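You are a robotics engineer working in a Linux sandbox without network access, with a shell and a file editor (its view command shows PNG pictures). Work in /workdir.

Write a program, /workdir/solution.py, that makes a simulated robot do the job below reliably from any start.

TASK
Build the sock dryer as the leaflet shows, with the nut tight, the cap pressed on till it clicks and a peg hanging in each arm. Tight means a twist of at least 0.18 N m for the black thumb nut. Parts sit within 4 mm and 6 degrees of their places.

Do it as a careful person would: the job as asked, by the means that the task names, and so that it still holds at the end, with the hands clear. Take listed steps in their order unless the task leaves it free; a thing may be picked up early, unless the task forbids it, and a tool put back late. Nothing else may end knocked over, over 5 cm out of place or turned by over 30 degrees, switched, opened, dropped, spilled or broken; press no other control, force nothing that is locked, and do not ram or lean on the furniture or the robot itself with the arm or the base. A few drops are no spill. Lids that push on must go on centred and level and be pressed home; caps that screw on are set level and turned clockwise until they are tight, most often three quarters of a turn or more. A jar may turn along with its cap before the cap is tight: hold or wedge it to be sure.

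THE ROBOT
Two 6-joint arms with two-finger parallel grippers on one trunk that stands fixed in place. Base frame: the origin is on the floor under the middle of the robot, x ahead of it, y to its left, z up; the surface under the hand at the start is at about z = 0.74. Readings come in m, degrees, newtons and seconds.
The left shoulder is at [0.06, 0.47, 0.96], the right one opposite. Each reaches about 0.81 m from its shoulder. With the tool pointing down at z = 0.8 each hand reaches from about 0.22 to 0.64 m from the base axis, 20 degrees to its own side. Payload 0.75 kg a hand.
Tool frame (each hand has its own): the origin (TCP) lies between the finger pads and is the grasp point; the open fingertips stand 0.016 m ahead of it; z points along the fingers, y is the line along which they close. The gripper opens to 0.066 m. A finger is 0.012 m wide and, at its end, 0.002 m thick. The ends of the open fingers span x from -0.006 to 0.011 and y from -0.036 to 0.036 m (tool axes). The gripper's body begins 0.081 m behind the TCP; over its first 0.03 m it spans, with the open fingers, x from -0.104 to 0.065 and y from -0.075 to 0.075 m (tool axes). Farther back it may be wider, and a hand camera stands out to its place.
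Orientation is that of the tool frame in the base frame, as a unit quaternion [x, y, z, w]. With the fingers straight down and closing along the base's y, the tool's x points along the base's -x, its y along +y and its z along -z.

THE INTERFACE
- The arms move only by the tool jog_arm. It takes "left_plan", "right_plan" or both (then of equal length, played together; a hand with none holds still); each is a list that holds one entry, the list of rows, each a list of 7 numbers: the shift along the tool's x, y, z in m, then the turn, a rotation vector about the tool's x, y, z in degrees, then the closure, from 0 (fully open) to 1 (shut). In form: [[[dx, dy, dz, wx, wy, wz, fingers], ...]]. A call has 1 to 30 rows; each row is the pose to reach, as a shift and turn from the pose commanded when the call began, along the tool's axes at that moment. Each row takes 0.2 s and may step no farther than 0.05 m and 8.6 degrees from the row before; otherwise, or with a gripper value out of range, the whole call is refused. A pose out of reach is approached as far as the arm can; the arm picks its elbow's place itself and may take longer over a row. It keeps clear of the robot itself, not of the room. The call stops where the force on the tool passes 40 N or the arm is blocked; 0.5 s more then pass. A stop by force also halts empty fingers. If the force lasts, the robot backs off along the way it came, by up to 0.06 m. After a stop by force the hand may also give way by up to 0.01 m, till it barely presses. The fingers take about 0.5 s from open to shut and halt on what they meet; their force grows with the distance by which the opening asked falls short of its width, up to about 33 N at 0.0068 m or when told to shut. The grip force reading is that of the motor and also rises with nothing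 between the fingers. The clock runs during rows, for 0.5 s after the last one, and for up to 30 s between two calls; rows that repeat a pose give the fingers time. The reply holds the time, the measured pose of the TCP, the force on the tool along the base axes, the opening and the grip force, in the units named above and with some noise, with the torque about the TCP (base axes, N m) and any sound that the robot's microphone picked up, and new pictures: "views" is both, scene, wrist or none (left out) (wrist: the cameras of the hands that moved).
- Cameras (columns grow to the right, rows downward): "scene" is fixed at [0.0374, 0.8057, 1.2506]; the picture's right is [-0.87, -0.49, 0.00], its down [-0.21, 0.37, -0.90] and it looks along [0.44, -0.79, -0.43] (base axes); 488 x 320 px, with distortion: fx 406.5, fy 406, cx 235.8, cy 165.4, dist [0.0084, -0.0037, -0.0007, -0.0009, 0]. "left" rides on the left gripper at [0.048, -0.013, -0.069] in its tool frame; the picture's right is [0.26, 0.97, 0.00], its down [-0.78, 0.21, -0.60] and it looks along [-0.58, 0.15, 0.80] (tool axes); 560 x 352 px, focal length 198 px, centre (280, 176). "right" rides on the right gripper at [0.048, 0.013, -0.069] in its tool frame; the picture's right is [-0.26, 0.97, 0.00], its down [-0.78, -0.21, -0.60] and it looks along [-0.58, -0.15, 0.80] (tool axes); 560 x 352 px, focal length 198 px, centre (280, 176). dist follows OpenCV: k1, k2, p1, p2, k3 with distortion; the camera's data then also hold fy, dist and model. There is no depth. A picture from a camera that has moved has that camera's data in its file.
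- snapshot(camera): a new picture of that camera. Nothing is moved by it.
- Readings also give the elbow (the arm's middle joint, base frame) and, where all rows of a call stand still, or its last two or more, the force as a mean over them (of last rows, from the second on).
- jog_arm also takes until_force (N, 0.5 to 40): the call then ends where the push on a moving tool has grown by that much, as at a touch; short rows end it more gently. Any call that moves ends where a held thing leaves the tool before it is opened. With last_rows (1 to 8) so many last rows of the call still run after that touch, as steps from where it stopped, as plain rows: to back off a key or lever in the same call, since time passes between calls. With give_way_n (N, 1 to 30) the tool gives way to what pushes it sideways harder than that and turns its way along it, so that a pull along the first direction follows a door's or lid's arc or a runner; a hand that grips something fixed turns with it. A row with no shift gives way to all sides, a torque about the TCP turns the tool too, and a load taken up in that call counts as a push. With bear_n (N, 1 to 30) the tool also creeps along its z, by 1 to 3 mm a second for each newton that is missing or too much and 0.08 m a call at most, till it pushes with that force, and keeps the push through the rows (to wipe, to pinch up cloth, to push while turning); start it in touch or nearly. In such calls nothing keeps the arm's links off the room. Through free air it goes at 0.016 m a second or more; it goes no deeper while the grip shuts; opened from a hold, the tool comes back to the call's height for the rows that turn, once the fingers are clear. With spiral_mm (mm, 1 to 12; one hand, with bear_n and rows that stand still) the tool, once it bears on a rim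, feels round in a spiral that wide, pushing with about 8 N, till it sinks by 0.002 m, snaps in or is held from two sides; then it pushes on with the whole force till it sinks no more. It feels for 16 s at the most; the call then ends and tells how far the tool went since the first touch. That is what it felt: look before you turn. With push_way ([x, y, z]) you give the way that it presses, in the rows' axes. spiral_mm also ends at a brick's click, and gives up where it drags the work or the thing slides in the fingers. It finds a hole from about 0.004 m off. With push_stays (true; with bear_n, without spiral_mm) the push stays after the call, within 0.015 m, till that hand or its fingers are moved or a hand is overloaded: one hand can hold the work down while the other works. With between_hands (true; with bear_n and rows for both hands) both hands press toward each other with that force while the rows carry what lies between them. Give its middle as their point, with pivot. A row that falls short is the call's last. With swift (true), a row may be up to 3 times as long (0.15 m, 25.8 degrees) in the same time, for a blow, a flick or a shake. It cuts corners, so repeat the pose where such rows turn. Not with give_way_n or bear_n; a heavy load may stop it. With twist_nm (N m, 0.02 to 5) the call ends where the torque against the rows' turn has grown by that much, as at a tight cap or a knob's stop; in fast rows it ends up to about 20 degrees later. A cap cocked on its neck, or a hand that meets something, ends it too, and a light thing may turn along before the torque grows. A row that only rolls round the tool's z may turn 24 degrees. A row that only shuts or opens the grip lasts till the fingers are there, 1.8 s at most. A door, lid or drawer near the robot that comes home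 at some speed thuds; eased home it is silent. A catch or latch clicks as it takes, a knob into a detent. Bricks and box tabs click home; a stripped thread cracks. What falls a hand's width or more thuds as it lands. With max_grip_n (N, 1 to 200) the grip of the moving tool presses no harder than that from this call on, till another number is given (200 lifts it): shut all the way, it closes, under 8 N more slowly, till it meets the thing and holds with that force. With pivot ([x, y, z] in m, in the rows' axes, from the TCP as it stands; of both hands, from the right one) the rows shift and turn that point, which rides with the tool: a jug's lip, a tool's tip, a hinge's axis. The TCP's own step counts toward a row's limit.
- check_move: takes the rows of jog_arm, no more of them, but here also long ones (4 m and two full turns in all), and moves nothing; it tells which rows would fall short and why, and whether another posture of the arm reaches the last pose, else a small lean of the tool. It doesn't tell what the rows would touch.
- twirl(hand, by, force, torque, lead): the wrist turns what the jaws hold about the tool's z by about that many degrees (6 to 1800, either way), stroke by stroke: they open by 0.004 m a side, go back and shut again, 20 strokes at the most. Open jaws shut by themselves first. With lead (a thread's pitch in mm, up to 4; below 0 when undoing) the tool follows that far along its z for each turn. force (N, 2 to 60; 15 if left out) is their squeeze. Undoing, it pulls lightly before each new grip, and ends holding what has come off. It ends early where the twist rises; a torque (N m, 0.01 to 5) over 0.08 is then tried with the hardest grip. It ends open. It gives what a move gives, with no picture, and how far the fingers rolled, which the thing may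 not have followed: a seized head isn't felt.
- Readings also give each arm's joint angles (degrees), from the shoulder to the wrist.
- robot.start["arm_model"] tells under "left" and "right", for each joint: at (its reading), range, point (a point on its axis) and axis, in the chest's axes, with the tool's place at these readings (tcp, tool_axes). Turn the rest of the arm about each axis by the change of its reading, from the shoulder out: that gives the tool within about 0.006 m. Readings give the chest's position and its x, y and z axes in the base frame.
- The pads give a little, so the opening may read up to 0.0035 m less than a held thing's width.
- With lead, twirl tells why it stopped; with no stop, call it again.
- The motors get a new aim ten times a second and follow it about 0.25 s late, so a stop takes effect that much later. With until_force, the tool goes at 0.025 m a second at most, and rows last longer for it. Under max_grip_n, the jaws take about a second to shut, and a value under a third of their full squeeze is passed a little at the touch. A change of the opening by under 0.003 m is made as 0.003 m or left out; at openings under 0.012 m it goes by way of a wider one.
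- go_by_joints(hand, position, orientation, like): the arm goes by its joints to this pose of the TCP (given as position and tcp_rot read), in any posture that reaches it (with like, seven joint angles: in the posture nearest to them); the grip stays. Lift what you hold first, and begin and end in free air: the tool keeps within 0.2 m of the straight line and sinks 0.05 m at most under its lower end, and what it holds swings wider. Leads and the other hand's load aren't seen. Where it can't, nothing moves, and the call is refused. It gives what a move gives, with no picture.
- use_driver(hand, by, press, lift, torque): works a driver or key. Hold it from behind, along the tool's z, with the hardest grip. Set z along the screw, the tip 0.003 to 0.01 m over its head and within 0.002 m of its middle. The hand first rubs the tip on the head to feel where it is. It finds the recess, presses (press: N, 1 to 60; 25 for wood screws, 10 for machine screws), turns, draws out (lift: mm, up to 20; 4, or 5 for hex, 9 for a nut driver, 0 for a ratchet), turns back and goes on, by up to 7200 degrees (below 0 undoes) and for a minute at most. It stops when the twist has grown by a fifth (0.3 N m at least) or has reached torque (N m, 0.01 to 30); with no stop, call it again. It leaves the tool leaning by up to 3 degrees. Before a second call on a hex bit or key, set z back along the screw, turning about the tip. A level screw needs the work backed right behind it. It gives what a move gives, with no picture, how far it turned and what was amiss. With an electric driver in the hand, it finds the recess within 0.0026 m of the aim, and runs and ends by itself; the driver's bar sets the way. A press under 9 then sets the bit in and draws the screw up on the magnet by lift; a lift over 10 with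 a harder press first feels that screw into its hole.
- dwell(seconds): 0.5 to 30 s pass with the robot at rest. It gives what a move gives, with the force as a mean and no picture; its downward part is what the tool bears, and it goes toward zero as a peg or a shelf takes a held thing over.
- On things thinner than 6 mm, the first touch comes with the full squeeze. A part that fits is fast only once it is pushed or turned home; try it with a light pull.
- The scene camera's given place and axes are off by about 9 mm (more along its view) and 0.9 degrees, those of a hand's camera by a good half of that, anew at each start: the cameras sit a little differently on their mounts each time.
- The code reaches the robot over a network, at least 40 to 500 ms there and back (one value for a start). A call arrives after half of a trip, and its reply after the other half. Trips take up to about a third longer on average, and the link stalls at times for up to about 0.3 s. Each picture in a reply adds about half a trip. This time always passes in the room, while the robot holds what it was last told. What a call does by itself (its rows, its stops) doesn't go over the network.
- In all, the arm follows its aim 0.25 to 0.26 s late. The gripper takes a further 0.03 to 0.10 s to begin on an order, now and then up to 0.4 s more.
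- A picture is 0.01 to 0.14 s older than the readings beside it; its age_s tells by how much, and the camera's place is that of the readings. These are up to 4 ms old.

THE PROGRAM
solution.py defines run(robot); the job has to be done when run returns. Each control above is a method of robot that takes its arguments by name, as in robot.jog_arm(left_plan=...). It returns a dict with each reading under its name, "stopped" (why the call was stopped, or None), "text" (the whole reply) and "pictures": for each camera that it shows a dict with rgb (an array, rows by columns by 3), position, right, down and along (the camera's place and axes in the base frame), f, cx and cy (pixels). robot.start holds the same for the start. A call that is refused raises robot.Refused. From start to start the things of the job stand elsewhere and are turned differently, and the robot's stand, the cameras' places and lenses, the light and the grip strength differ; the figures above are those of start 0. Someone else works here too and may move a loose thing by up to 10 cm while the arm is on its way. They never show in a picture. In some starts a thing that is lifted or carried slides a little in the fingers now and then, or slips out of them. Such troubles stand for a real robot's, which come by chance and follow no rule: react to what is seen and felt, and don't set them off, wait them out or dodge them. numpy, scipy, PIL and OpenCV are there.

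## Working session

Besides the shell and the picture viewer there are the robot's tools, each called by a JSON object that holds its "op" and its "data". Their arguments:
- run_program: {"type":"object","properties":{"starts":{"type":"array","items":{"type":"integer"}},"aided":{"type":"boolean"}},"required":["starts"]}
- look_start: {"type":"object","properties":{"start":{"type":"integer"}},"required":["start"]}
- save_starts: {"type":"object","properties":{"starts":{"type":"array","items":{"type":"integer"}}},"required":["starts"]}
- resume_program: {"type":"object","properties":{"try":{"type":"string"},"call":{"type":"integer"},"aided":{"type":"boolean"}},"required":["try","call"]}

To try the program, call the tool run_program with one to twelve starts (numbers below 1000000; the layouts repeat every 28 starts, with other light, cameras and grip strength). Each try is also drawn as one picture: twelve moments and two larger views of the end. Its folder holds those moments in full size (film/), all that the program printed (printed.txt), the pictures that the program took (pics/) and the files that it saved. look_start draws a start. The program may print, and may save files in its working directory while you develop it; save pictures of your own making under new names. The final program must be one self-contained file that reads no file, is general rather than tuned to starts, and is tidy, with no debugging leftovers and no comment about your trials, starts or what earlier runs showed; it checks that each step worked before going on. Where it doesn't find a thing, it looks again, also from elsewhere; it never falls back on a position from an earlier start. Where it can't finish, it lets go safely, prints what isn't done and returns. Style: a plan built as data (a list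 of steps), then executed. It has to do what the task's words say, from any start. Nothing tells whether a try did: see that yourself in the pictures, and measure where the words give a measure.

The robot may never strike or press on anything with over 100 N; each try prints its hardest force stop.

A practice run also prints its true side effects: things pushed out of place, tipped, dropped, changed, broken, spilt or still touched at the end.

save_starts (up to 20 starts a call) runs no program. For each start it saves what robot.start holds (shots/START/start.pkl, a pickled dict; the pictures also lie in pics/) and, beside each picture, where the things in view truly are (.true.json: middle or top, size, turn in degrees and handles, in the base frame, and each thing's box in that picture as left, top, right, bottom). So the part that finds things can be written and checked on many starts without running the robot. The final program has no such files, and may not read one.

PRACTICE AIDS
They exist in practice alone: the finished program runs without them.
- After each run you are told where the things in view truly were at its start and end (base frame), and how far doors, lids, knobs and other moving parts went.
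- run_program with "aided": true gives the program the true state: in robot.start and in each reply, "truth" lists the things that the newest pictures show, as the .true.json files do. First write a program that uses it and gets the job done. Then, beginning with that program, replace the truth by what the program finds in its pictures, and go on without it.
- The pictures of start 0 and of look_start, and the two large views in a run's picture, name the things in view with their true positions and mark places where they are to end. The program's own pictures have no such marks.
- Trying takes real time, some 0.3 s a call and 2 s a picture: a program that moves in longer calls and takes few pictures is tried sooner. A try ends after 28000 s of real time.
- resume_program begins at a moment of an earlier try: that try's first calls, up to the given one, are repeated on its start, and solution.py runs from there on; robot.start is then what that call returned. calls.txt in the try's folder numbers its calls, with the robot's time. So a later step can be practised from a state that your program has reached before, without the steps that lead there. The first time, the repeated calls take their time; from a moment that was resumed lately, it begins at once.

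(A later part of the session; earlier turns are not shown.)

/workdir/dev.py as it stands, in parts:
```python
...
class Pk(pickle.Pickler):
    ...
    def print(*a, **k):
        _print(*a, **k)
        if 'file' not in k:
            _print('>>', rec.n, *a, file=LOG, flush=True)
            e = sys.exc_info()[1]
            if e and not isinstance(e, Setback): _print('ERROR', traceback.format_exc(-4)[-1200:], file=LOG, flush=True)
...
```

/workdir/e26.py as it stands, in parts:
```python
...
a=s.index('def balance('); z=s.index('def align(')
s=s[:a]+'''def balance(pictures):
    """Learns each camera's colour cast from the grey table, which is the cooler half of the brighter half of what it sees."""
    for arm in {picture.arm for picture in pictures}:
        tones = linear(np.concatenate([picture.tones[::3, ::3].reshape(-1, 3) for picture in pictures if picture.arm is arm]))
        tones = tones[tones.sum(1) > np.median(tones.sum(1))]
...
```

{"op": "run_program", "data": {"starts": [178,179,180,181,182,183,184,185], "aided": false}}

```text
start 178: the program ran to its end; ended at 3676 s after 1807 calls; force stops 0; side effects: none; picture: runs/041_start178/film.png
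truly, at the start (base frame, m): peg dish middle [0.421, 0.38, 0.77], turned -90.0 degrees; mast sleeve middle [0.471, 0.271, 0.77], turned 51.0 degrees; mast sleeve middle [0.691, 0.25, 0.761], turned -9.0 degrees; dryer hub middle [0.527, -0.225, 0.761], turned -92.0 degrees; dryer arm middle [0.513, 0.469, 0.752], turned 79.0 degrees; hanging peg middle [0.611, -0.155, 0.789], turned -90.0 degrees; dryer arm middle [0.584, 0.379, 0.768], turned 0.0 degrees; hanging peg middle [0.611, -0.202, 0.789], turned -90.0 degrees; dryer arm middle [0.584, 0.333, 0.768], turned 0.0 degrees; hanging peg middle [0.611, -0.249, 0.789], turned -90.0 degrees; dryer arm middle [0.41, 0.487, 0.754], turned 163.0 degrees; hanging peg middle [0.611, -0.296, 0.789], turned -90.0 degrees; dryer arm middle [0.584, 0.241, 0.768], turned 0.0 degrees; hanging peg middle [0.611, -0.343, 0.789], turned -90.0 degrees; dryer arm middle [0.584, 0.195, 0.768], turned 0.0 degrees; hanging peg middle [0.611, -0.39, 0.789], turned -90.0 degrees
truly, at the end (base frame, m): peg dish middle [0.535, 0.02, 0.79], turned -60.0 degrees; mast sleeve middle [0.535, 0.02, 0.832], turned -25.0 degrees; mast sleeve middle [0.535, 0.02, 0.874], turned -56.0 degrees; dryer hub middle [0.534, 0.02, 0.907], turned -93.0 degrees; dryer arm middle [0.594, -0.018, 0.917], turned -32.0 degrees; hanging peg middle [0.434, -0.03, 0.916], turned -34.0 degrees; dryer arm middle [0.538, 0.09, 0.917], turned 87.0 degrees; hanging peg middle [0.629, -0.04, 0.915], turned -172.0 degrees; dryer arm middle [0.532, -0.05, 0.917], turned -92.0 degrees; hanging peg middle [0.541, 0.132, 0.915], turned 46.0 degrees; dryer arm middle [0.595, 0.055, 0.917], turned 31.0 degrees; hanging peg middle [0.442, 0.082, 0.915], turned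 -99.0 degrees; dryer arm middle [0.476, 0.059, 0.917], turned 146.0 degrees; hanging peg middle [0.631, 0.077, 0.915], turned 31.0 degrees; dryer arm middle [0.472, -0.012, 0.917], turned -153.0 degrees; hanging peg middle [0.53, -0.091, 0.915], turned -53.0 degrees
peg 1: the left arm was stopped
peg 1: the peg has shifted in the hand
peg 1: the peg needs a new grip
peg 1: the peg has shifted in the hand
peg 1: the peg needs a new grip
peg 4: the peg has shifted in the hand
peg 5: the peg has shifted in the hand
The sock dryer is built.

start 179: the program ran to its end; ended at 2723 s after 1538 calls; force stops 0; side effects: none; picture: runs/041_start179/film.png
truly, at the start (base frame, m): peg dish middle [0.308, 0.167, 0.77], turned -59.0 degrees; mast sleeve middle [0.502, 0.348, 0.752], turned -177.0 degrees; mast sleeve middle [0.371, 0.055, 0.77], turned -90.0 degrees; dryer hub middle [0.325, -0.301, 0.761], turned 118.0 degrees; dryer arm middle [0.432, 0.304, 0.752], turned -25.0 degrees; hanging peg middle [0.561, -0.305, 0.789], turned -90.0 degrees; dryer arm middle [0.534, 0.229, 0.768], turned 0.0 degrees; hanging peg middle [0.561, -0.352, 0.789], turned -90.0 degrees; dryer arm middle [0.534, 0.183, 0.768], turned 0.0 degrees; hanging peg middle [0.561, -0.399, 0.789], turned -90.0 degrees; dryer arm middle [0.436, 0.148, 0.757], turned 73.0 degrees; hanging peg middle [0.561, -0.446, 0.789], turned -90.0 degrees; dryer arm middle [0.534, 0.091, 0.768], turned 0.0 degrees; hanging peg middle [0.561, -0.493, 0.789], turned -90.0 degrees; dryer arm middle [0.639, 0.044, 0.748], turned -82.0 degrees; hanging peg middle [0.561, -0.54, 0.789], turned -90.0 degrees
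truly, at the end (base frame, m): peg dish middle [0.485, -0.135, 0.79], turned 165.0 degrees; mast sleeve middle [0.485, -0.135, 0.874], turned 175.0 degrees; mast sleeve middle [0.484, -0.134, 0.832], turned 17.0 degrees; dryer hub middle [0.484, -0.135, 0.907], turned -29.0 degrees; dryer arm middle [0.545, -0.17, 0.917], turned -30.0 degrees; hanging peg middle [0.389, -0.19, 0.915], turned -50.0 degrees; dryer arm middle [0.485, -0.205, 0.917], turned -89.0 degrees; hanging peg middle [0.486, -0.247, 0.915], turned -53.0 degrees; dryer arm middle [0.424, -0.101, 0.917], turned 151.0 degrees; hanging peg middle [0.485, -0.023, 0.915], turned -108.0 degrees; dryer arm middle [0.545, -0.099, 0.917], turned 31.0 degrees; hanging peg middle [0.582, -0.191, 0.915], turned -110.0 degrees; dryer arm middle [0.485, -0.065, 0.917], turned 89.0 degrees; hanging peg middle [0.387, -0.08, 0.915], turned 170.0 degrees; dryer arm middle [0.424, -0.17, 0.917], turned -150.0 degrees; hanging peg middle [0.581, -0.077, 0.915], turned -90.0 degrees
peg 4: the peg has shifted in the hand
The sock dryer is built.

start 180: the program ran to its end; ended at 6087 s after 3142 calls; force stops 0; side effects: none; picture: runs/041_start180/film.png
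truly, at the start (base frame, m): peg dish middle [0.352, 0.297, 0.77], turned 8.0 degrees; mast sleeve middle [0.428, 0.489, 0.752], turned 175.0 degrees; mast sleeve middle [0.35, 0.203, 0.77], turned -127.0 degrees; dryer hub middle [0.421, -0.148, 0.761], turned -12.0 degrees; dryer arm middle [0.534, 0.425, 0.768], turned 0.0 degrees; hanging peg middle [0.561, -0.155, 0.789], turned -90.0 degrees; dryer arm middle [0.375, 0.449, 0.752], turned 114.0 degrees; hanging peg middle [0.561, -0.202, 0.789], turned -90.0 degrees; dryer arm middle [0.534, 0.333, 0.768], turned 0.0 degrees; hanging peg middle [0.561, -0.249, 0.789], turned -90.0 degrees; dryer arm middle [0.534, 0.287, 0.768], turned 0.0 degrees; hanging peg middle [0.561, -0.296, 0.789], turned -90.0 degrees; dryer arm middle [0.658, 0.247, 0.748], turned 77.0 degrees; hanging peg middle [0.561, -0.343, 0.789], turned -90.0 degrees; dryer arm middle [0.534, 0.195, 0.768], turned 0.0 degrees; hanging peg middle [0.561, -0.39, 0.789], turned -90.0 degrees
truly, at the end (base frame, m): peg dish middle [0.488, 0.02, 0.79], turned 166.0 degrees; mast sleeve middle [0.487, 0.021, 0.874], turned -40.0 degrees; mast sleeve middle [0.488, 0.021, 0.832], turned -170.0 degrees; dryer hub middle [0.488, 0.021, 0.907], turned 88.0 degrees; dryer arm middle [0.549, 0.055, 0.917], turned 30.0 degrees; hanging peg middle [0.481, -0.091, 0.916], turned -9.0 degrees; dryer arm middle [0.548, -0.016, 0.917], turned -32.0 degrees; hanging peg middle [0.492, 0.131, 0.916], turned -50.0 degrees; dryer arm middle [0.491, 0.091, 0.917], turned 88.0 degrees; hanging peg middle [0.583, -0.038, 0.915], turned -131.0 degrees; dryer arm middle [0.483, -0.049, 0.917], turned -94.0 degrees; hanging peg middle [0.394, 0.081, 0.916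], turned -89.0 degrees; dryer arm middle [0.427, -0.012, 0.917], turned -152.0 degrees; hanging peg middle [0.39, -0.033, 0.915], turned -140.0 degrees; dryer arm middle [0.429, 0.058, 0.917], turned 148.0 degrees; hanging peg middle [0.585, 0.076, 0.915], turned -64.0 degrees
cap: the cap needs a new grip
peg 1: the left arm cannot reach that far
peg 1: the left arm cannot reach that far
peg 1: the left arm was stopped
peg 4: the peg is not where it was
peg 4: the peg has shifted in the hand
peg 5: the peg has shifted in the hand
peg 6: the peg is not where it was
peg 6: no peg can be taken
peg 6: no peg can be taken
peg 6: no peg can be taken
peg 6: no peg can be taken
peg 6: no peg can be taken
peg 6: no peg can be taken
peg 6: no peg can be taken
peg 6: no peg can be taken
peg 6: no peg can be taken
peg 6: no peg can be taken
peg 6: no peg can be taken
peg 6: no peg can be taken
peg 6: no peg can be taken
peg 6: no peg can be taken
peg 6: the peg is not where it was
The sock dryer is built.

start 181: the program ran to its end; ended at 6663 s after 3451 calls; force stops 0; side effects: sd peg1 on the floor; picture: runs/041_start181/film.png
truly, at the start (base frame, m): peg dish middle [0.356, 0.408, 0.77], turned 60.0 degrees; mast sleeve middle [0.471, 0.378, 0.77], turned -29.0 degrees; mast sleeve middle [0.463, 0.262, 0.77], turned 82.0 degrees; dryer hub middle [0.359, -0.239, 0.761], turned 45.0 degrees; dryer arm middle [0.504, 0.463, 0.752], turned 103.0 degrees; hanging peg middle [0.611, -0.155, 0.789], turned -90.0 degrees; dryer arm middle [0.584, 0.379, 0.768], turned 0.0 degrees; hanging peg middle [0.611, -0.202, 0.789], turned -90.0 degrees; dryer arm middle [0.584, 0.333, 0.768], turned 0.0 degrees; hanging peg middle [0.611, -0.249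, 0.789], turned -90.0 degrees; dryer arm middle [0.584, 0.287, 0.768], turned 0.0 degrees; hanging peg middle [0.611, -0.296, 0.789], turned -90.0 degrees; dryer arm middle [0.573, 0.205, 0.768], turned 126.0 degrees; hanging peg middle [0.611, -0.343, 0.789], turned -90.0 degrees; dryer arm middle [0.695, 0.276, 0.749], turned 96.0 degrees; hanging peg middle [0.611, -0.39, 0.789], turned -90.0 degrees
truly, at the end (base frame, m): peg dish middle [0.499, 0.012, 0.79], turned -129.0 degrees; mast sleeve middle [0.499, 0.012, 0.832], turned -55.0 degrees; mast sleeve middle [0.499, 0.011, 0.874], turned -57.0 degrees; dryer hub middle [0.499, 0.011, 0.907], turned 33.0 degrees; dryer arm middle [0.558, 0.05, 0.917], turned 34.0 degrees; hanging peg middle [0.593, 0.073, 0.915], turned -97.0 degrees; dryer arm middle [0.437, 0.043, 0.917], turned 153.0 degrees; dryer arm middle [0.562, -0.02, 0.917], turned -26.0 degrees; hanging peg middle [0.4, 0.062, 0.916], turned -143.0 degrees; dryer arm middle [0.496, 0.082, 0.917], turned 92.0 degrees; hanging peg middle [0.599, -0.038, 0.915], turned -106.0 degrees; dryer arm middle [0.44, -0.027, 0.92], turned -147.0 degrees; hanging peg middle [0.493, 0.124, 0.915], turned -27.0 degrees; clamp disc middle [0.5, 0.011, 0.937], turned 15.0 degrees; black thumb nut middle [0.499, 0.011, 0.95], turned -137.0 degrees; mast cap middle [0.499, 0.011, 0.972], turned -22.0 degrees
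arm 6: the arm has shifted in the hand
arm 6: the arm has shifted in the hand
nut: no nut can be taken
nut: no nut can be taken
peg 1: the peg slipped out of the right hand
peg 4: the peg has shifted in the hand
peg 5: the peg has shifted in the hand
peg 6: no peg can be taken
peg 6: no peg can be taken
peg 6: the peg is not where it was
peg 6: no peg can be taken
peg 6: no peg can be taken
peg 6: no peg can be taken
peg 6: no peg can be taken
peg 6: no peg can be taken
peg 6: no peg can be taken
peg 6: no peg can be taken
peg 6: no peg can be taken
peg 6: no peg can be taken
peg 6: no peg can be taken
peg 6: no peg can be taken
peg 6: no peg can be taken
peg 6: no peg can be taken
peg 6: no peg can be taken
peg 6: no peg can be taken
peg 6: no peg can be taken
peg 6: the peg is not where it was
Not done: peg 6, leave the board in its place

start 182: the program ran to its end; ended at 3551 s after 1851 calls; force stops 0; side effects: none; picture: runs/041_start182/film.png
truly, at the start (base frame, m): peg dish middle [0.306, 0.282, 0.77], turned 102.0 degrees; mast sleeve middle [0.405, 0.242, 0.77], turned -58.0 degrees; mast sleeve middle [0.441, 0.164, 0.77], turned 38.0 degrees; dryer hub middle [0.468, -0.277, 0.761], turned -129.0 degrees; dryer arm middle [0.475, 0.367, 0.752], turned -14.0 degrees; hanging peg middle [0.561, -0.255, 0.789], turned -90.0 degrees; dryer arm middle [0.534, 0.279, 0.768], turned 0.0 degrees; hanging peg middle [0.561, -0.302, 0.789], turned -90.0 degrees; dryer arm middle [0.534, 0.233, 0.768], turned 0.0 degrees; hanging peg middle [0.561, -0.349, 0.789], turned -90.0 degrees; dryer arm middle [0.534, 0.187, 0.768], turned 0.0 degrees; hanging peg middle [0.561, -0.396, 0.789], turned -90.0 degrees; dryer arm middle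 [0.643, 0.088, 0.748], turned -85.0 degrees; hanging peg middle [0.561, -0.443, 0.789], turned -90.0 degrees; dryer arm middle [0.546, 0.104, 0.768], turned 154.0 degrees; hanging peg middle [0.561, -0.49, 0.789], turned -90.0 degrees
truly, at the end (base frame, m): peg dish middle [0.486, -0.082, 0.79], turned -88.0 degrees; mast sleeve middle [0.486, -0.082, 0.832], turned -47.0 degrees; mast sleeve middle [0.485, -0.082, 0.874], turned 50.0 degrees; dryer hub middle [0.485, -0.081, 0.907], turned -153.0 degrees; dryer arm middle [0.548, -0.049, 0.917], turned 27.0 degrees; hanging peg middle [0.58, -0.139, 0.917], turned -112.0 degrees; dryer arm middle [0.544, -0.118, 0.918], turned -32.0 degrees; hanging peg middle [0.386, -0.132, 0.915], turned -74.0 degrees; dryer arm middle [0.481, -0.151, 0.919], turned -93.0 degrees; hanging peg middle [0.585, -0.029, 0.915], turned -154.0 degrees; dryer arm middle [0.426, -0.043, 0.917], turned 148.0 degrees; hanging peg middle [0.49, 0.03, 0.915], turned -134.0 degrees; dryer arm middle [0.423, -0.113, 0.917], turned -153.0 degrees; hanging peg middle [0.479, -0.192, 0.919], turned -54.0 degrees; dryer arm middle [0.488, -0.011, 0.917], turned 88.0 degrees; hanging peg middle [0.391, -0.021, 0.915], turned -34.0 degrees
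lower sleeve: the sleeve is not seen in its seat
arm 1: the arm has shifted in the hand
arm 1: the arm has shifted in the hand
arm 1: the arm has shifted in the hand
arm 1: the arm does not go in
arm 2: the arm has shifted in the hand
arm 5: the arm is not where it was
The sock dryer is built.

start 183: the program ran to its end; ended at 3183 s after 1757 calls; force stops 0; side effects: none; picture: runs/041_start183/film.png
truly, at the start (base frame, m): peg dish middle [0.304, 0.303, 0.77], turned -43.0 degrees; mast sleeve middle [0.431, 0.171, 0.77], turned -135.0 degrees; mast sleeve middle [0.332, 0.137, 0.77], turned -176.0 degrees; dryer hub middle [0.421, -0.269, 0.761], turned -171.0 degrees; dryer arm middle [0.498, 0.38, 0.749], turned -16.0 degrees; hanging peg middle [0.561, -0.255, 0.789], turned -90.0 degrees; dryer arm middle [0.534, 0.279, 0.768], turned 0.0 degrees; hanging peg middle [0.561, -0.302, 0.789], turned -90.0 degrees; dryer arm middle [0.534, 0.233, 0.768], turned 0.0 degrees; hanging peg middle [0.561, -0.349, 0.789], turned -90.0 degrees; dryer arm middle [0.534, 0.187, 0.768], turned 0.0 degrees; hanging peg middle [0.561, -0.396, 0.789], turned -90.0 degrees; dryer arm middle [0.657, 0.159, 0.748], turned -116.0 degrees; hanging peg middle [0.561, -0.443, 0.789], turned -90.0 degrees; dryer arm middle [0.534, 0.095, 0.768], turned 0.0 degrees; hanging peg middle [0.561, -0.49, 0.789], turned -90.0 degrees
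truly, at the end (base frame, m): peg dish middle [0.484, -0.083, 0.79], turned 83.0 degrees; mast sleeve middle [0.484, -0.084, 0.832], turned 166.0 degrees; mast sleeve middle [0.484, -0.083, 0.874], turned 151.0 degrees; dryer hub middle [0.484, -0.083, 0.907], turned 86.0 degrees; dryer arm middle [0.548, -0.052, 0.917], turned 26.0 degrees; hanging peg middle [0.391, -0.021, 0.915], turned -96.0 degrees; dryer arm middle [0.543, -0.122, 0.917], turned -33.0 degrees; hanging peg middle [0.578, -0.145, 0.915], turned -113.0 degrees; dryer arm middle [0.489, -0.013, 0.917], turned 86.0 degrees; hanging peg middle [0.492, 0.029, 0.915], turned -113.0 degrees; dryer arm middle [0.481, -0.153, 0.917], turned -93.0 degrees; hanging peg middle [0.584, -0.034, 0.915], turned -118.0 degrees; dryer arm middle [0.422, -0.114, 0.917], turned -154.0 degrees; hanging peg middle [0.479, -0.194, 0.916], turned -77.0 degrees; dryer arm middle [0.426, -0.044, 0.917], turned 147.0 degrees; hanging peg middle [0.386, -0.132, 0.916], turned -54.0 degrees
arm 6: the arm needs a new grip
cap: the cap needs a new grip
peg 3: the peg has shifted in the hand
peg 4: the left arm was stopped
The sock dryer is built.

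start 184: the program ran to its end; ended at 2784 s after 1509 calls; force stops 0; side effects: none; picture: runs/041_start184/film.png
truly, at the start (base frame, m): peg dish middle [0.386, 0.422, 0.768], turned 124.0 degrees; mast sleeve middle [0.557, 0.448, 0.752], turned -179.0 degrees; mast sleeve middle [0.359, 0.176, 0.77], turned -135.0 degrees; dryer hub middle [0.463, -0.196, 0.761], turned 100.0 degrees; dryer arm middle [0.534, 0.375, 0.768], turned 0.0 degrees; hanging peg middle [0.561, -0.205, 0.789], turned -90.0 degrees; dryer arm middle [0.397, 0.257, 0.757], turned 146.0 degrees; hanging peg middle [0.561, -0.252, 0.789], turned -90.0 degrees; dryer arm middle [0.534, 0.283, 0.768], turned 0.0 degrees; hanging peg middle [0.561, -0.299, 0.789], turned -90.0 degrees; dryer arm middle [0.534, 0.237, 0.768], turned 0.0 degrees; hanging peg middle [0.561, -0.346, 0.789], turned -90.0 degrees; dryer arm middle [0.534, 0.191, 0.768], turned 0.0 degrees; hanging peg middle [0.561, -0.393, 0.789], turned -90.0 degrees; dryer arm middle [0.534, 0.145, 0.768], turned 0.0 degrees; hanging peg middle [0.561, -0.44, 0.789], turned -90.0 degrees
truly, at the end (base frame, m): peg dish middle [0.484, -0.032, 0.79], turned 54.0 degrees; mast sleeve middle [0.484, -0.033, 0.874], turned -121.0 degrees; mast sleeve middle [0.484, -0.033, 0.832], turned 83.0 degrees; dryer hub middle [0.484, -0.032, 0.907], turned -153.0 degrees; dryer arm middle [0.488, 0.037, 0.917], turned 87.0 degrees; hanging peg middle [0.39, 0.029, 0.915], turned -104.0 degrees; dryer arm middle [0.546, -0.001, 0.918], turned 27.0 degrees; hanging peg middle [0.476, -0.145, 0.915], turned -75.0 degrees; dryer arm middle [0.479, -0.103, 0.917], turned -94.0 degrees; hanging peg middle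 [0.49, 0.078, 0.916], turned -130.0 degrees; dryer arm middle [0.425, 0.006, 0.917], turned 147.0 degrees; hanging peg middle [0.577, -0.094, 0.915], turned -116.0 degrees; dryer arm middle [0.543, -0.072, 0.917], turned -33.0 degrees; hanging peg middle [0.383, -0.083, 0.915], turned 107.0 degrees; dryer arm middle [0.421, -0.064, 0.917], turned -153.0 degrees; hanging peg middle [0.583, 0.018, 0.916], turned -73.0 degrees
The sock dryer is built.

start 185: the program ran to its end; ended at 3210 s after 1792 calls; force stops 0; side effects: none; picture: runs/041_start185/film.png
truly, at the start (base frame, m): peg dish middle [0.464, 0.208, 0.77], turned -79.0 degrees; mast sleeve middle [0.433, 0.354, 0.77], turned -78.0 degrees; mast sleeve middle [0.385, 0.124, 0.77], turned 81.0 degrees; dryer hub middle [0.518, -0.241, 0.761], turned 156.0 degrees; dryer arm middle [0.584, 0.325, 0.768], turned 0.0 degrees; hanging peg middle [0.611, -0.255, 0.789], turned -90.0 degrees; dryer arm middle [0.38, 0.364, 0.752], turned -81.0 degrees; hanging peg middle [0.611, -0.302, 0.789], turned -90.0 degrees; dryer arm middle [0.584, 0.233, 0.768], turned 0.0 degrees; hanging peg middle [0.611, -0.349, 0.789], turned -90.0 degrees; dryer arm middle [0.584, 0.187, 0.768], turned 0.0 degrees; hanging peg middle [0.611, -0.396, 0.789], turned -90.0 degrees; dryer arm middle [0.584, 0.141, 0.768], turned 0.0 degrees; hanging peg middle [0.611, -0.443, 0.789], turned -90.0 degrees; dryer arm middle [0.697, 0.135, 0.748], turned 82.0 degrees; hanging peg middle [0.611, -0.49, 0.789], turned -90.0 degrees
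truly, at the end (base frame, m): peg dish middle [0.538, -0.079, 0.79], turned -171.0 degrees; mast sleeve middle [0.538, -0.08, 0.874], turned -104.0 degrees; mast sleeve middle [0.538, -0.079, 0.832], turned 77.0 degrees; dryer hub middle [0.538, -0.079, 0.907], turned -94.0 degrees; dryer arm middle [0.479, -0.04, 0.917], turned 147.0 degrees; hanging peg middle [0.438, -0.129, 0.916], turned -95.0 degrees; dryer arm middle [0.6, -0.049, 0.917], turned 26.0 degrees; hanging peg middle [0.631, -0.142, 0.915], turned -113.0 degrees; dryer arm middle [0.596, -0.118, 0.917], turned -33.0 degrees; hanging peg middle [0.546, 0.033, 0.915], turned -134.0 degrees; dryer arm middle [0.543, -0.009, 0.917], turned 85.0 degrees; hanging peg middle [0.445, -0.018, 0.915], turned -92.0 degrees; dryer arm middle [0.534, -0.149, 0.917], turned -93.0 degrees; hanging peg middle [0.532, -0.191, 0.915], turned -93.0 degrees; dryer arm middle [0.474, -0.11, 0.917], turned -154.0 degrees; hanging peg middle [0.637, -0.03, 0.916], turned -90.0 degrees
upper sleeve: the left arm was stopped
arm 1: the arm needs a new grip
arm 5: the arm slipped out of the left hand
arm 5: the arm has shifted in the hand
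peg 4: the peg has shifted in the hand
peg 6: the peg has shifted in the hand
The sock dryer is built.
```

```bash
cd /workdir; sort -k2 -n /tmp/mem.txt | tail -1; md5sum solution.py; python3 - <<'E'
import cv2,numpy as np
ims=[]
for s in (178,179,180,181,182,183,184,185):
    import glob
    fs=sorted(glob.glob(f'runs/041_start{s}/film/*'))
    im=cv2.imread(f'runs/041_start{s}/film.png')[400:600,960:1280]; im=cv2.resize(im,(480,300),interpolation=cv2.INTER_CUBIC); cv2.putText(im,str(s),(400,24),0,.8,(0,255,255),2); ims.append(im)
print(fs)
cv2.imwrite('v/a.png',np.vstack([np.hstack(ims[i:i+4]) for i in (0,4)]))
E
```

```text
15:03:51 2624
3b14ff7210c00f070251f274d3b6daed  solution.py
['runs/041_start185/film/00_0s.png', 'runs/041_start185/film/01_53s.png', 'runs/041_start185/film/02_168s.png', 'runs/041_start185/film/03_257s.png', 'runs/041_start185/film/04_503s.png', 'runs/041_start185/film/05_785s.png', 'runs/041_start185/film/06_1082s.png', 'runs/041_start185/film/07_1340s.png', 'runs/041_start185/film/08_1841s.png', 'runs/041_start185/film/09_2266s.png', 'runs/041_start185/film/10_2950s.png', 'runs/041_start185/film/11_3210s.png']
```

View /workdir/v/a.png

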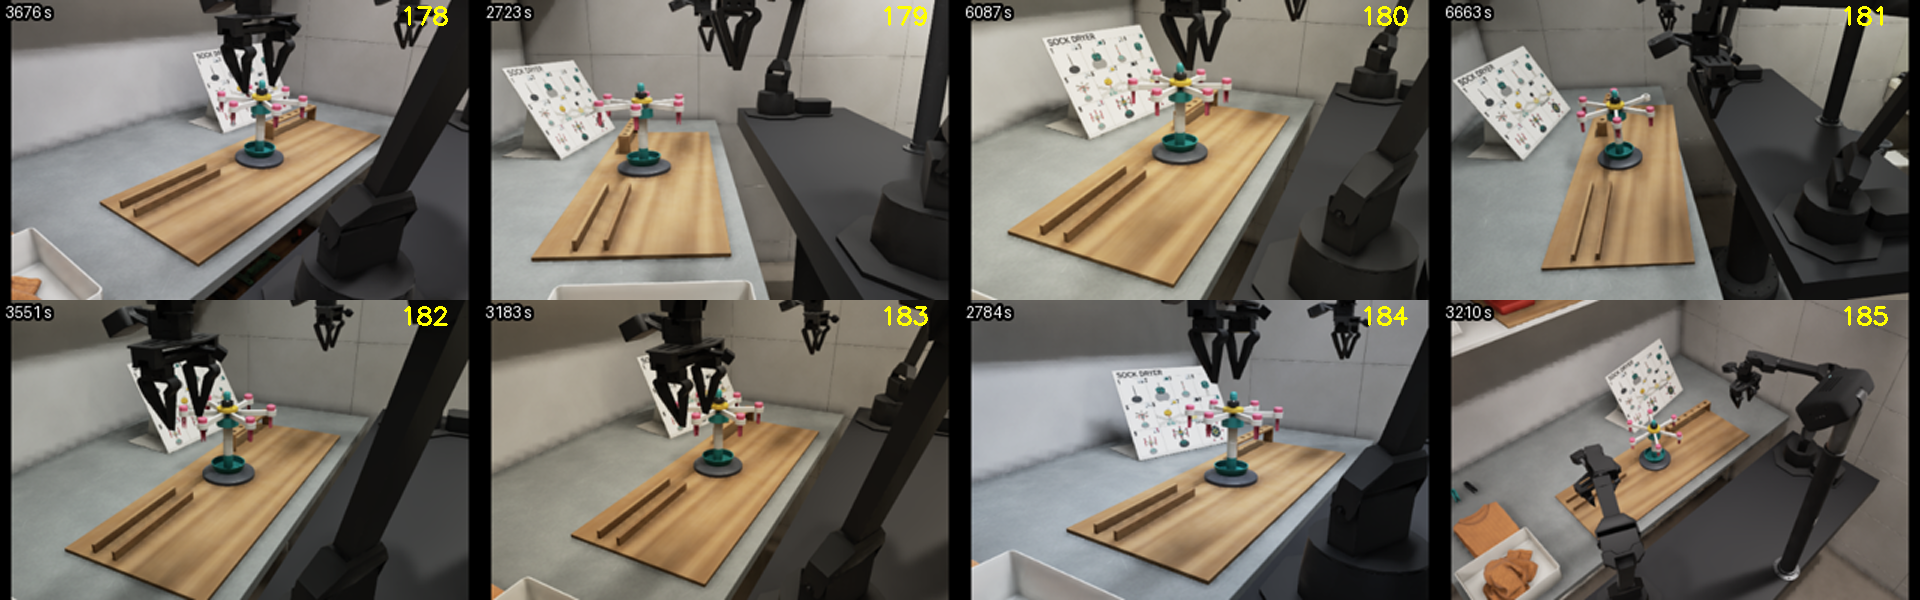

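{"op": "run_program", "data": {"starts": [186,187], "aided": false}}

```text
start 186: the program ran to its end; ended at 3278 s after 1623 calls; force stops 0; side effects: none; picture: runs/042_start186/film.png
truly, at the start (base frame, m): peg dish middle [0.371, 0.28, 0.77], turned -90.0 degrees; mast sleeve middle [0.35, 0.2, 0.77], turned -154.0 degrees; mast sleeve middle [0.667, 0.099, 0.761], turned 34.0 degrees; dryer hub middle [0.38, -0.296, 0.761], turned 138.0 degrees; dryer arm middle [0.432, 0.373, 0.749], turned -164.0 degrees; hanging peg middle [0.561, -0.255, 0.789], turned -90.0 degrees; dryer arm middle [0.534, 0.279, 0.768], turned 0.0 degrees; hanging peg middle [0.561, -0.302, 0.789], turned -90.0 degrees; dryer arm middle [0.534, 0.233, 0.768], turned 0.0 degrees; hanging peg middle [0.561, -0.349, 0.789], turned -90.0 degrees; dryer arm middle [0.534, 0.187, 0.768], turned 0.0 degrees; hanging peg middle [0.561, -0.396, 0.789], turned -90.0 degrees; dryer arm middle [0.534, 0.141, 0.768], turned 0.0 degrees; hanging peg middle [0.561, -0.443, 0.789], turned -90.0 degrees; dryer arm middle [0.643, 0.254, 0.748], turned 94.0 degrees; hanging peg middle [0.561, -0.49, 0.789], turned -90.0 degrees
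truly, at the end (base frame, m): peg dish middle [0.485, -0.081, 0.79], turned 146.0 degrees; mast sleeve middle [0.484, -0.08, 0.832], turned -141.0 degrees; mast sleeve middle [0.485, -0.081, 0.874], turned 32.0 degrees; dryer hub middle [0.485, -0.081, 0.907], turned -85.0 degrees; dryer arm middle [0.543, -0.04, 0.917], turned 35.0 degrees; hanging peg middle [0.394, -0.145, 0.915], turned -48.0 degrees; dryer arm middle [0.549, -0.111, 0.917], turned -25.0 degrees; hanging peg middle [0.384, -0.032, 0.915], turned -18.0 degrees; dryer arm middle [0.422, -0.051, 0.917], turned 154.0 degrees; hanging peg middle [0.495, -0.193, 0.915], turned 156.0 degrees; dryer arm middle [0.428, -0.121, 0.917], turned -145.0 degrees; hanging peg middle [0.588, -0.128, 0.915], turned -123.0 degrees; dryer arm middle [0.492, -0.151, 0.917], turned -85.0 degrees; hanging peg middle [0.577, -0.017, 0.915], turned -127.0 degrees; dryer arm middle [0.479, -0.011, 0.917], turned 95.0 degrees; hanging peg middle [0.476, 0.03, 0.916], turned -64.0 degrees
arm 4: the arm slipped out of the left hand
peg 5: the peg has shifted in the hand
The sock dryer is built.

start 187: the program ran to its end; ended at 2578 s after 1519 calls; force stops 0; side effects: none; picture: runs/042_start187/film.png
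truly, at the start (base frame, m): peg dish middle [0.37, 0.333, 0.77], turned -60.0 degrees; mast sleeve middle [0.32, 0.17, 0.77], turned 114.0 degrees; mast sleeve middle [0.371, 0.105, 0.77], turned -90.0 degrees; dryer hub middle [0.437, -0.244, 0.761], turned -171.0 degrees; dryer arm middle [0.517, 0.397, 0.756], turned -11.0 degrees; hanging peg middle [0.561, -0.255, 0.789], turned -90.0 degrees; dryer arm middle [0.534, 0.279, 0.768], turned 0.0 degrees; hanging peg middle [0.561, -0.302, 0.789], turned -90.0 degrees; dryer arm middle [0.534, 0.233, 0.768], turned 0.0 degrees; hanging peg middle [0.561, -0.349, 0.789], turned -90.0 degrees; dryer arm middle [0.534, 0.187, 0.768], turned 0.0 degrees; hanging peg middle [0.561, -0.396, 0.789], turned -90.0 degrees; dryer arm middle [0.635, 0.277, 0.749], turned 105.0 degrees; hanging peg middle [0.561, -0.443, 0.789], turned -90.0 degrees; dryer arm middle [0.656, 0.156, 0.749], turned 123.0 degrees; hanging peg middle [0.561, -0.49, 0.789], turned -90.0 degrees
truly, at the end (base frame, m): peg dish middle [0.488, -0.08, 0.79], turned 170.0 degrees; mast sleeve middle [0.488, -0.079, 0.874], turned 52.0 degrees; mast sleeve middle [0.488, -0.081, 0.832], turned -157.0 degrees; dryer hub middle [0.488, -0.079, 0.907], turned 149.0 degrees; dryer arm middle [0.426, -0.113, 0.917], turned -151.0 degrees; hanging peg middle [0.39, -0.132, 0.915], turned -53.0 degrees; dryer arm middle [0.548, -0.114, 0.917], turned -30.0 degrees; hanging peg middle [0.391, -0.022, 0.915], turned -31.0 degrees; dryer arm middle [0.487, -0.15, 0.917], turned -91.0 degrees; hanging peg middle [0.585, -0.025, 0.915], turned -111.0 degrees; dryer arm middle [0.427, -0.043, 0.917], turned 149.0 degrees; hanging peg middle [0.585, -0.135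, 0.916], turned -109.0 degrees; dryer arm middle [0.549, -0.045, 0.917], turned 29.0 degrees; hanging peg middle [0.486, -0.191, 0.915], turned -133.0 degrees; dryer arm middle [0.489, -0.009, 0.917], turned 89.0 degrees; hanging peg middle [0.49, 0.031, 0.915], turned 30.0 degrees
arm 5: the arm has shifted in the hand
peg 1: the peg has shifted in the hand
The sock dryer is built.
```

```bash
cd /workdir; md5sum solution.py runs/042_start187/solution.py runs/041_start178/solution.py; pkill -f "seq 1 800"; python3 - <<'E'
import cv2,numpy as np
cv2.imwrite('v/a.png',np.hstack([cv2.resize(cv2.imread(f'runs/042_start{s}/film.png')[400:600,960:1280],(640,400),interpolation=cv2.INTER_CUBIC) for s in (186,187)]))
E
```

```text
3b14ff7210c00f070251f274d3b6daed  solution.py
3b14ff7210c00f070251f274d3b6daed  runs/042_start187/solution.py
3b14ff7210c00f070251f274d3b6daed  runs/041_start178/solution.py
```

View /workdir/v/a.png

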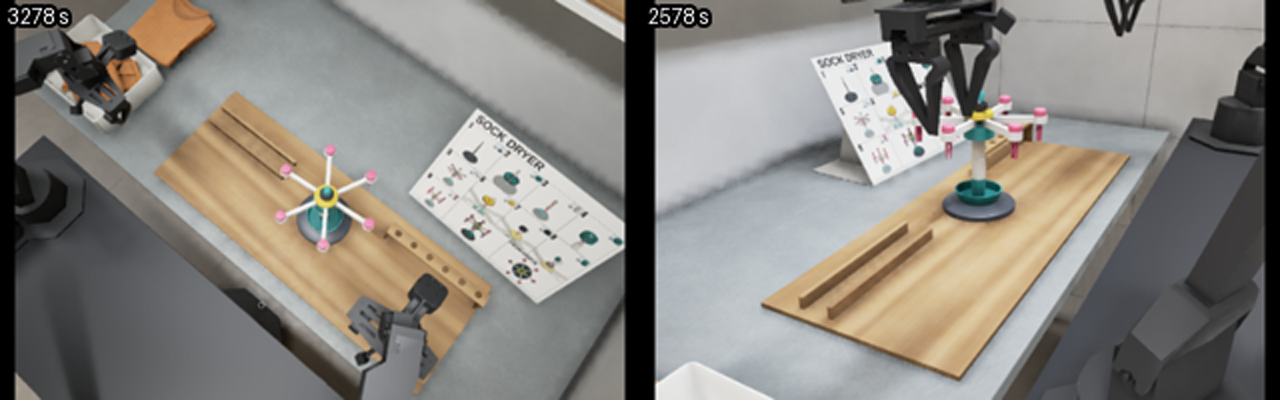

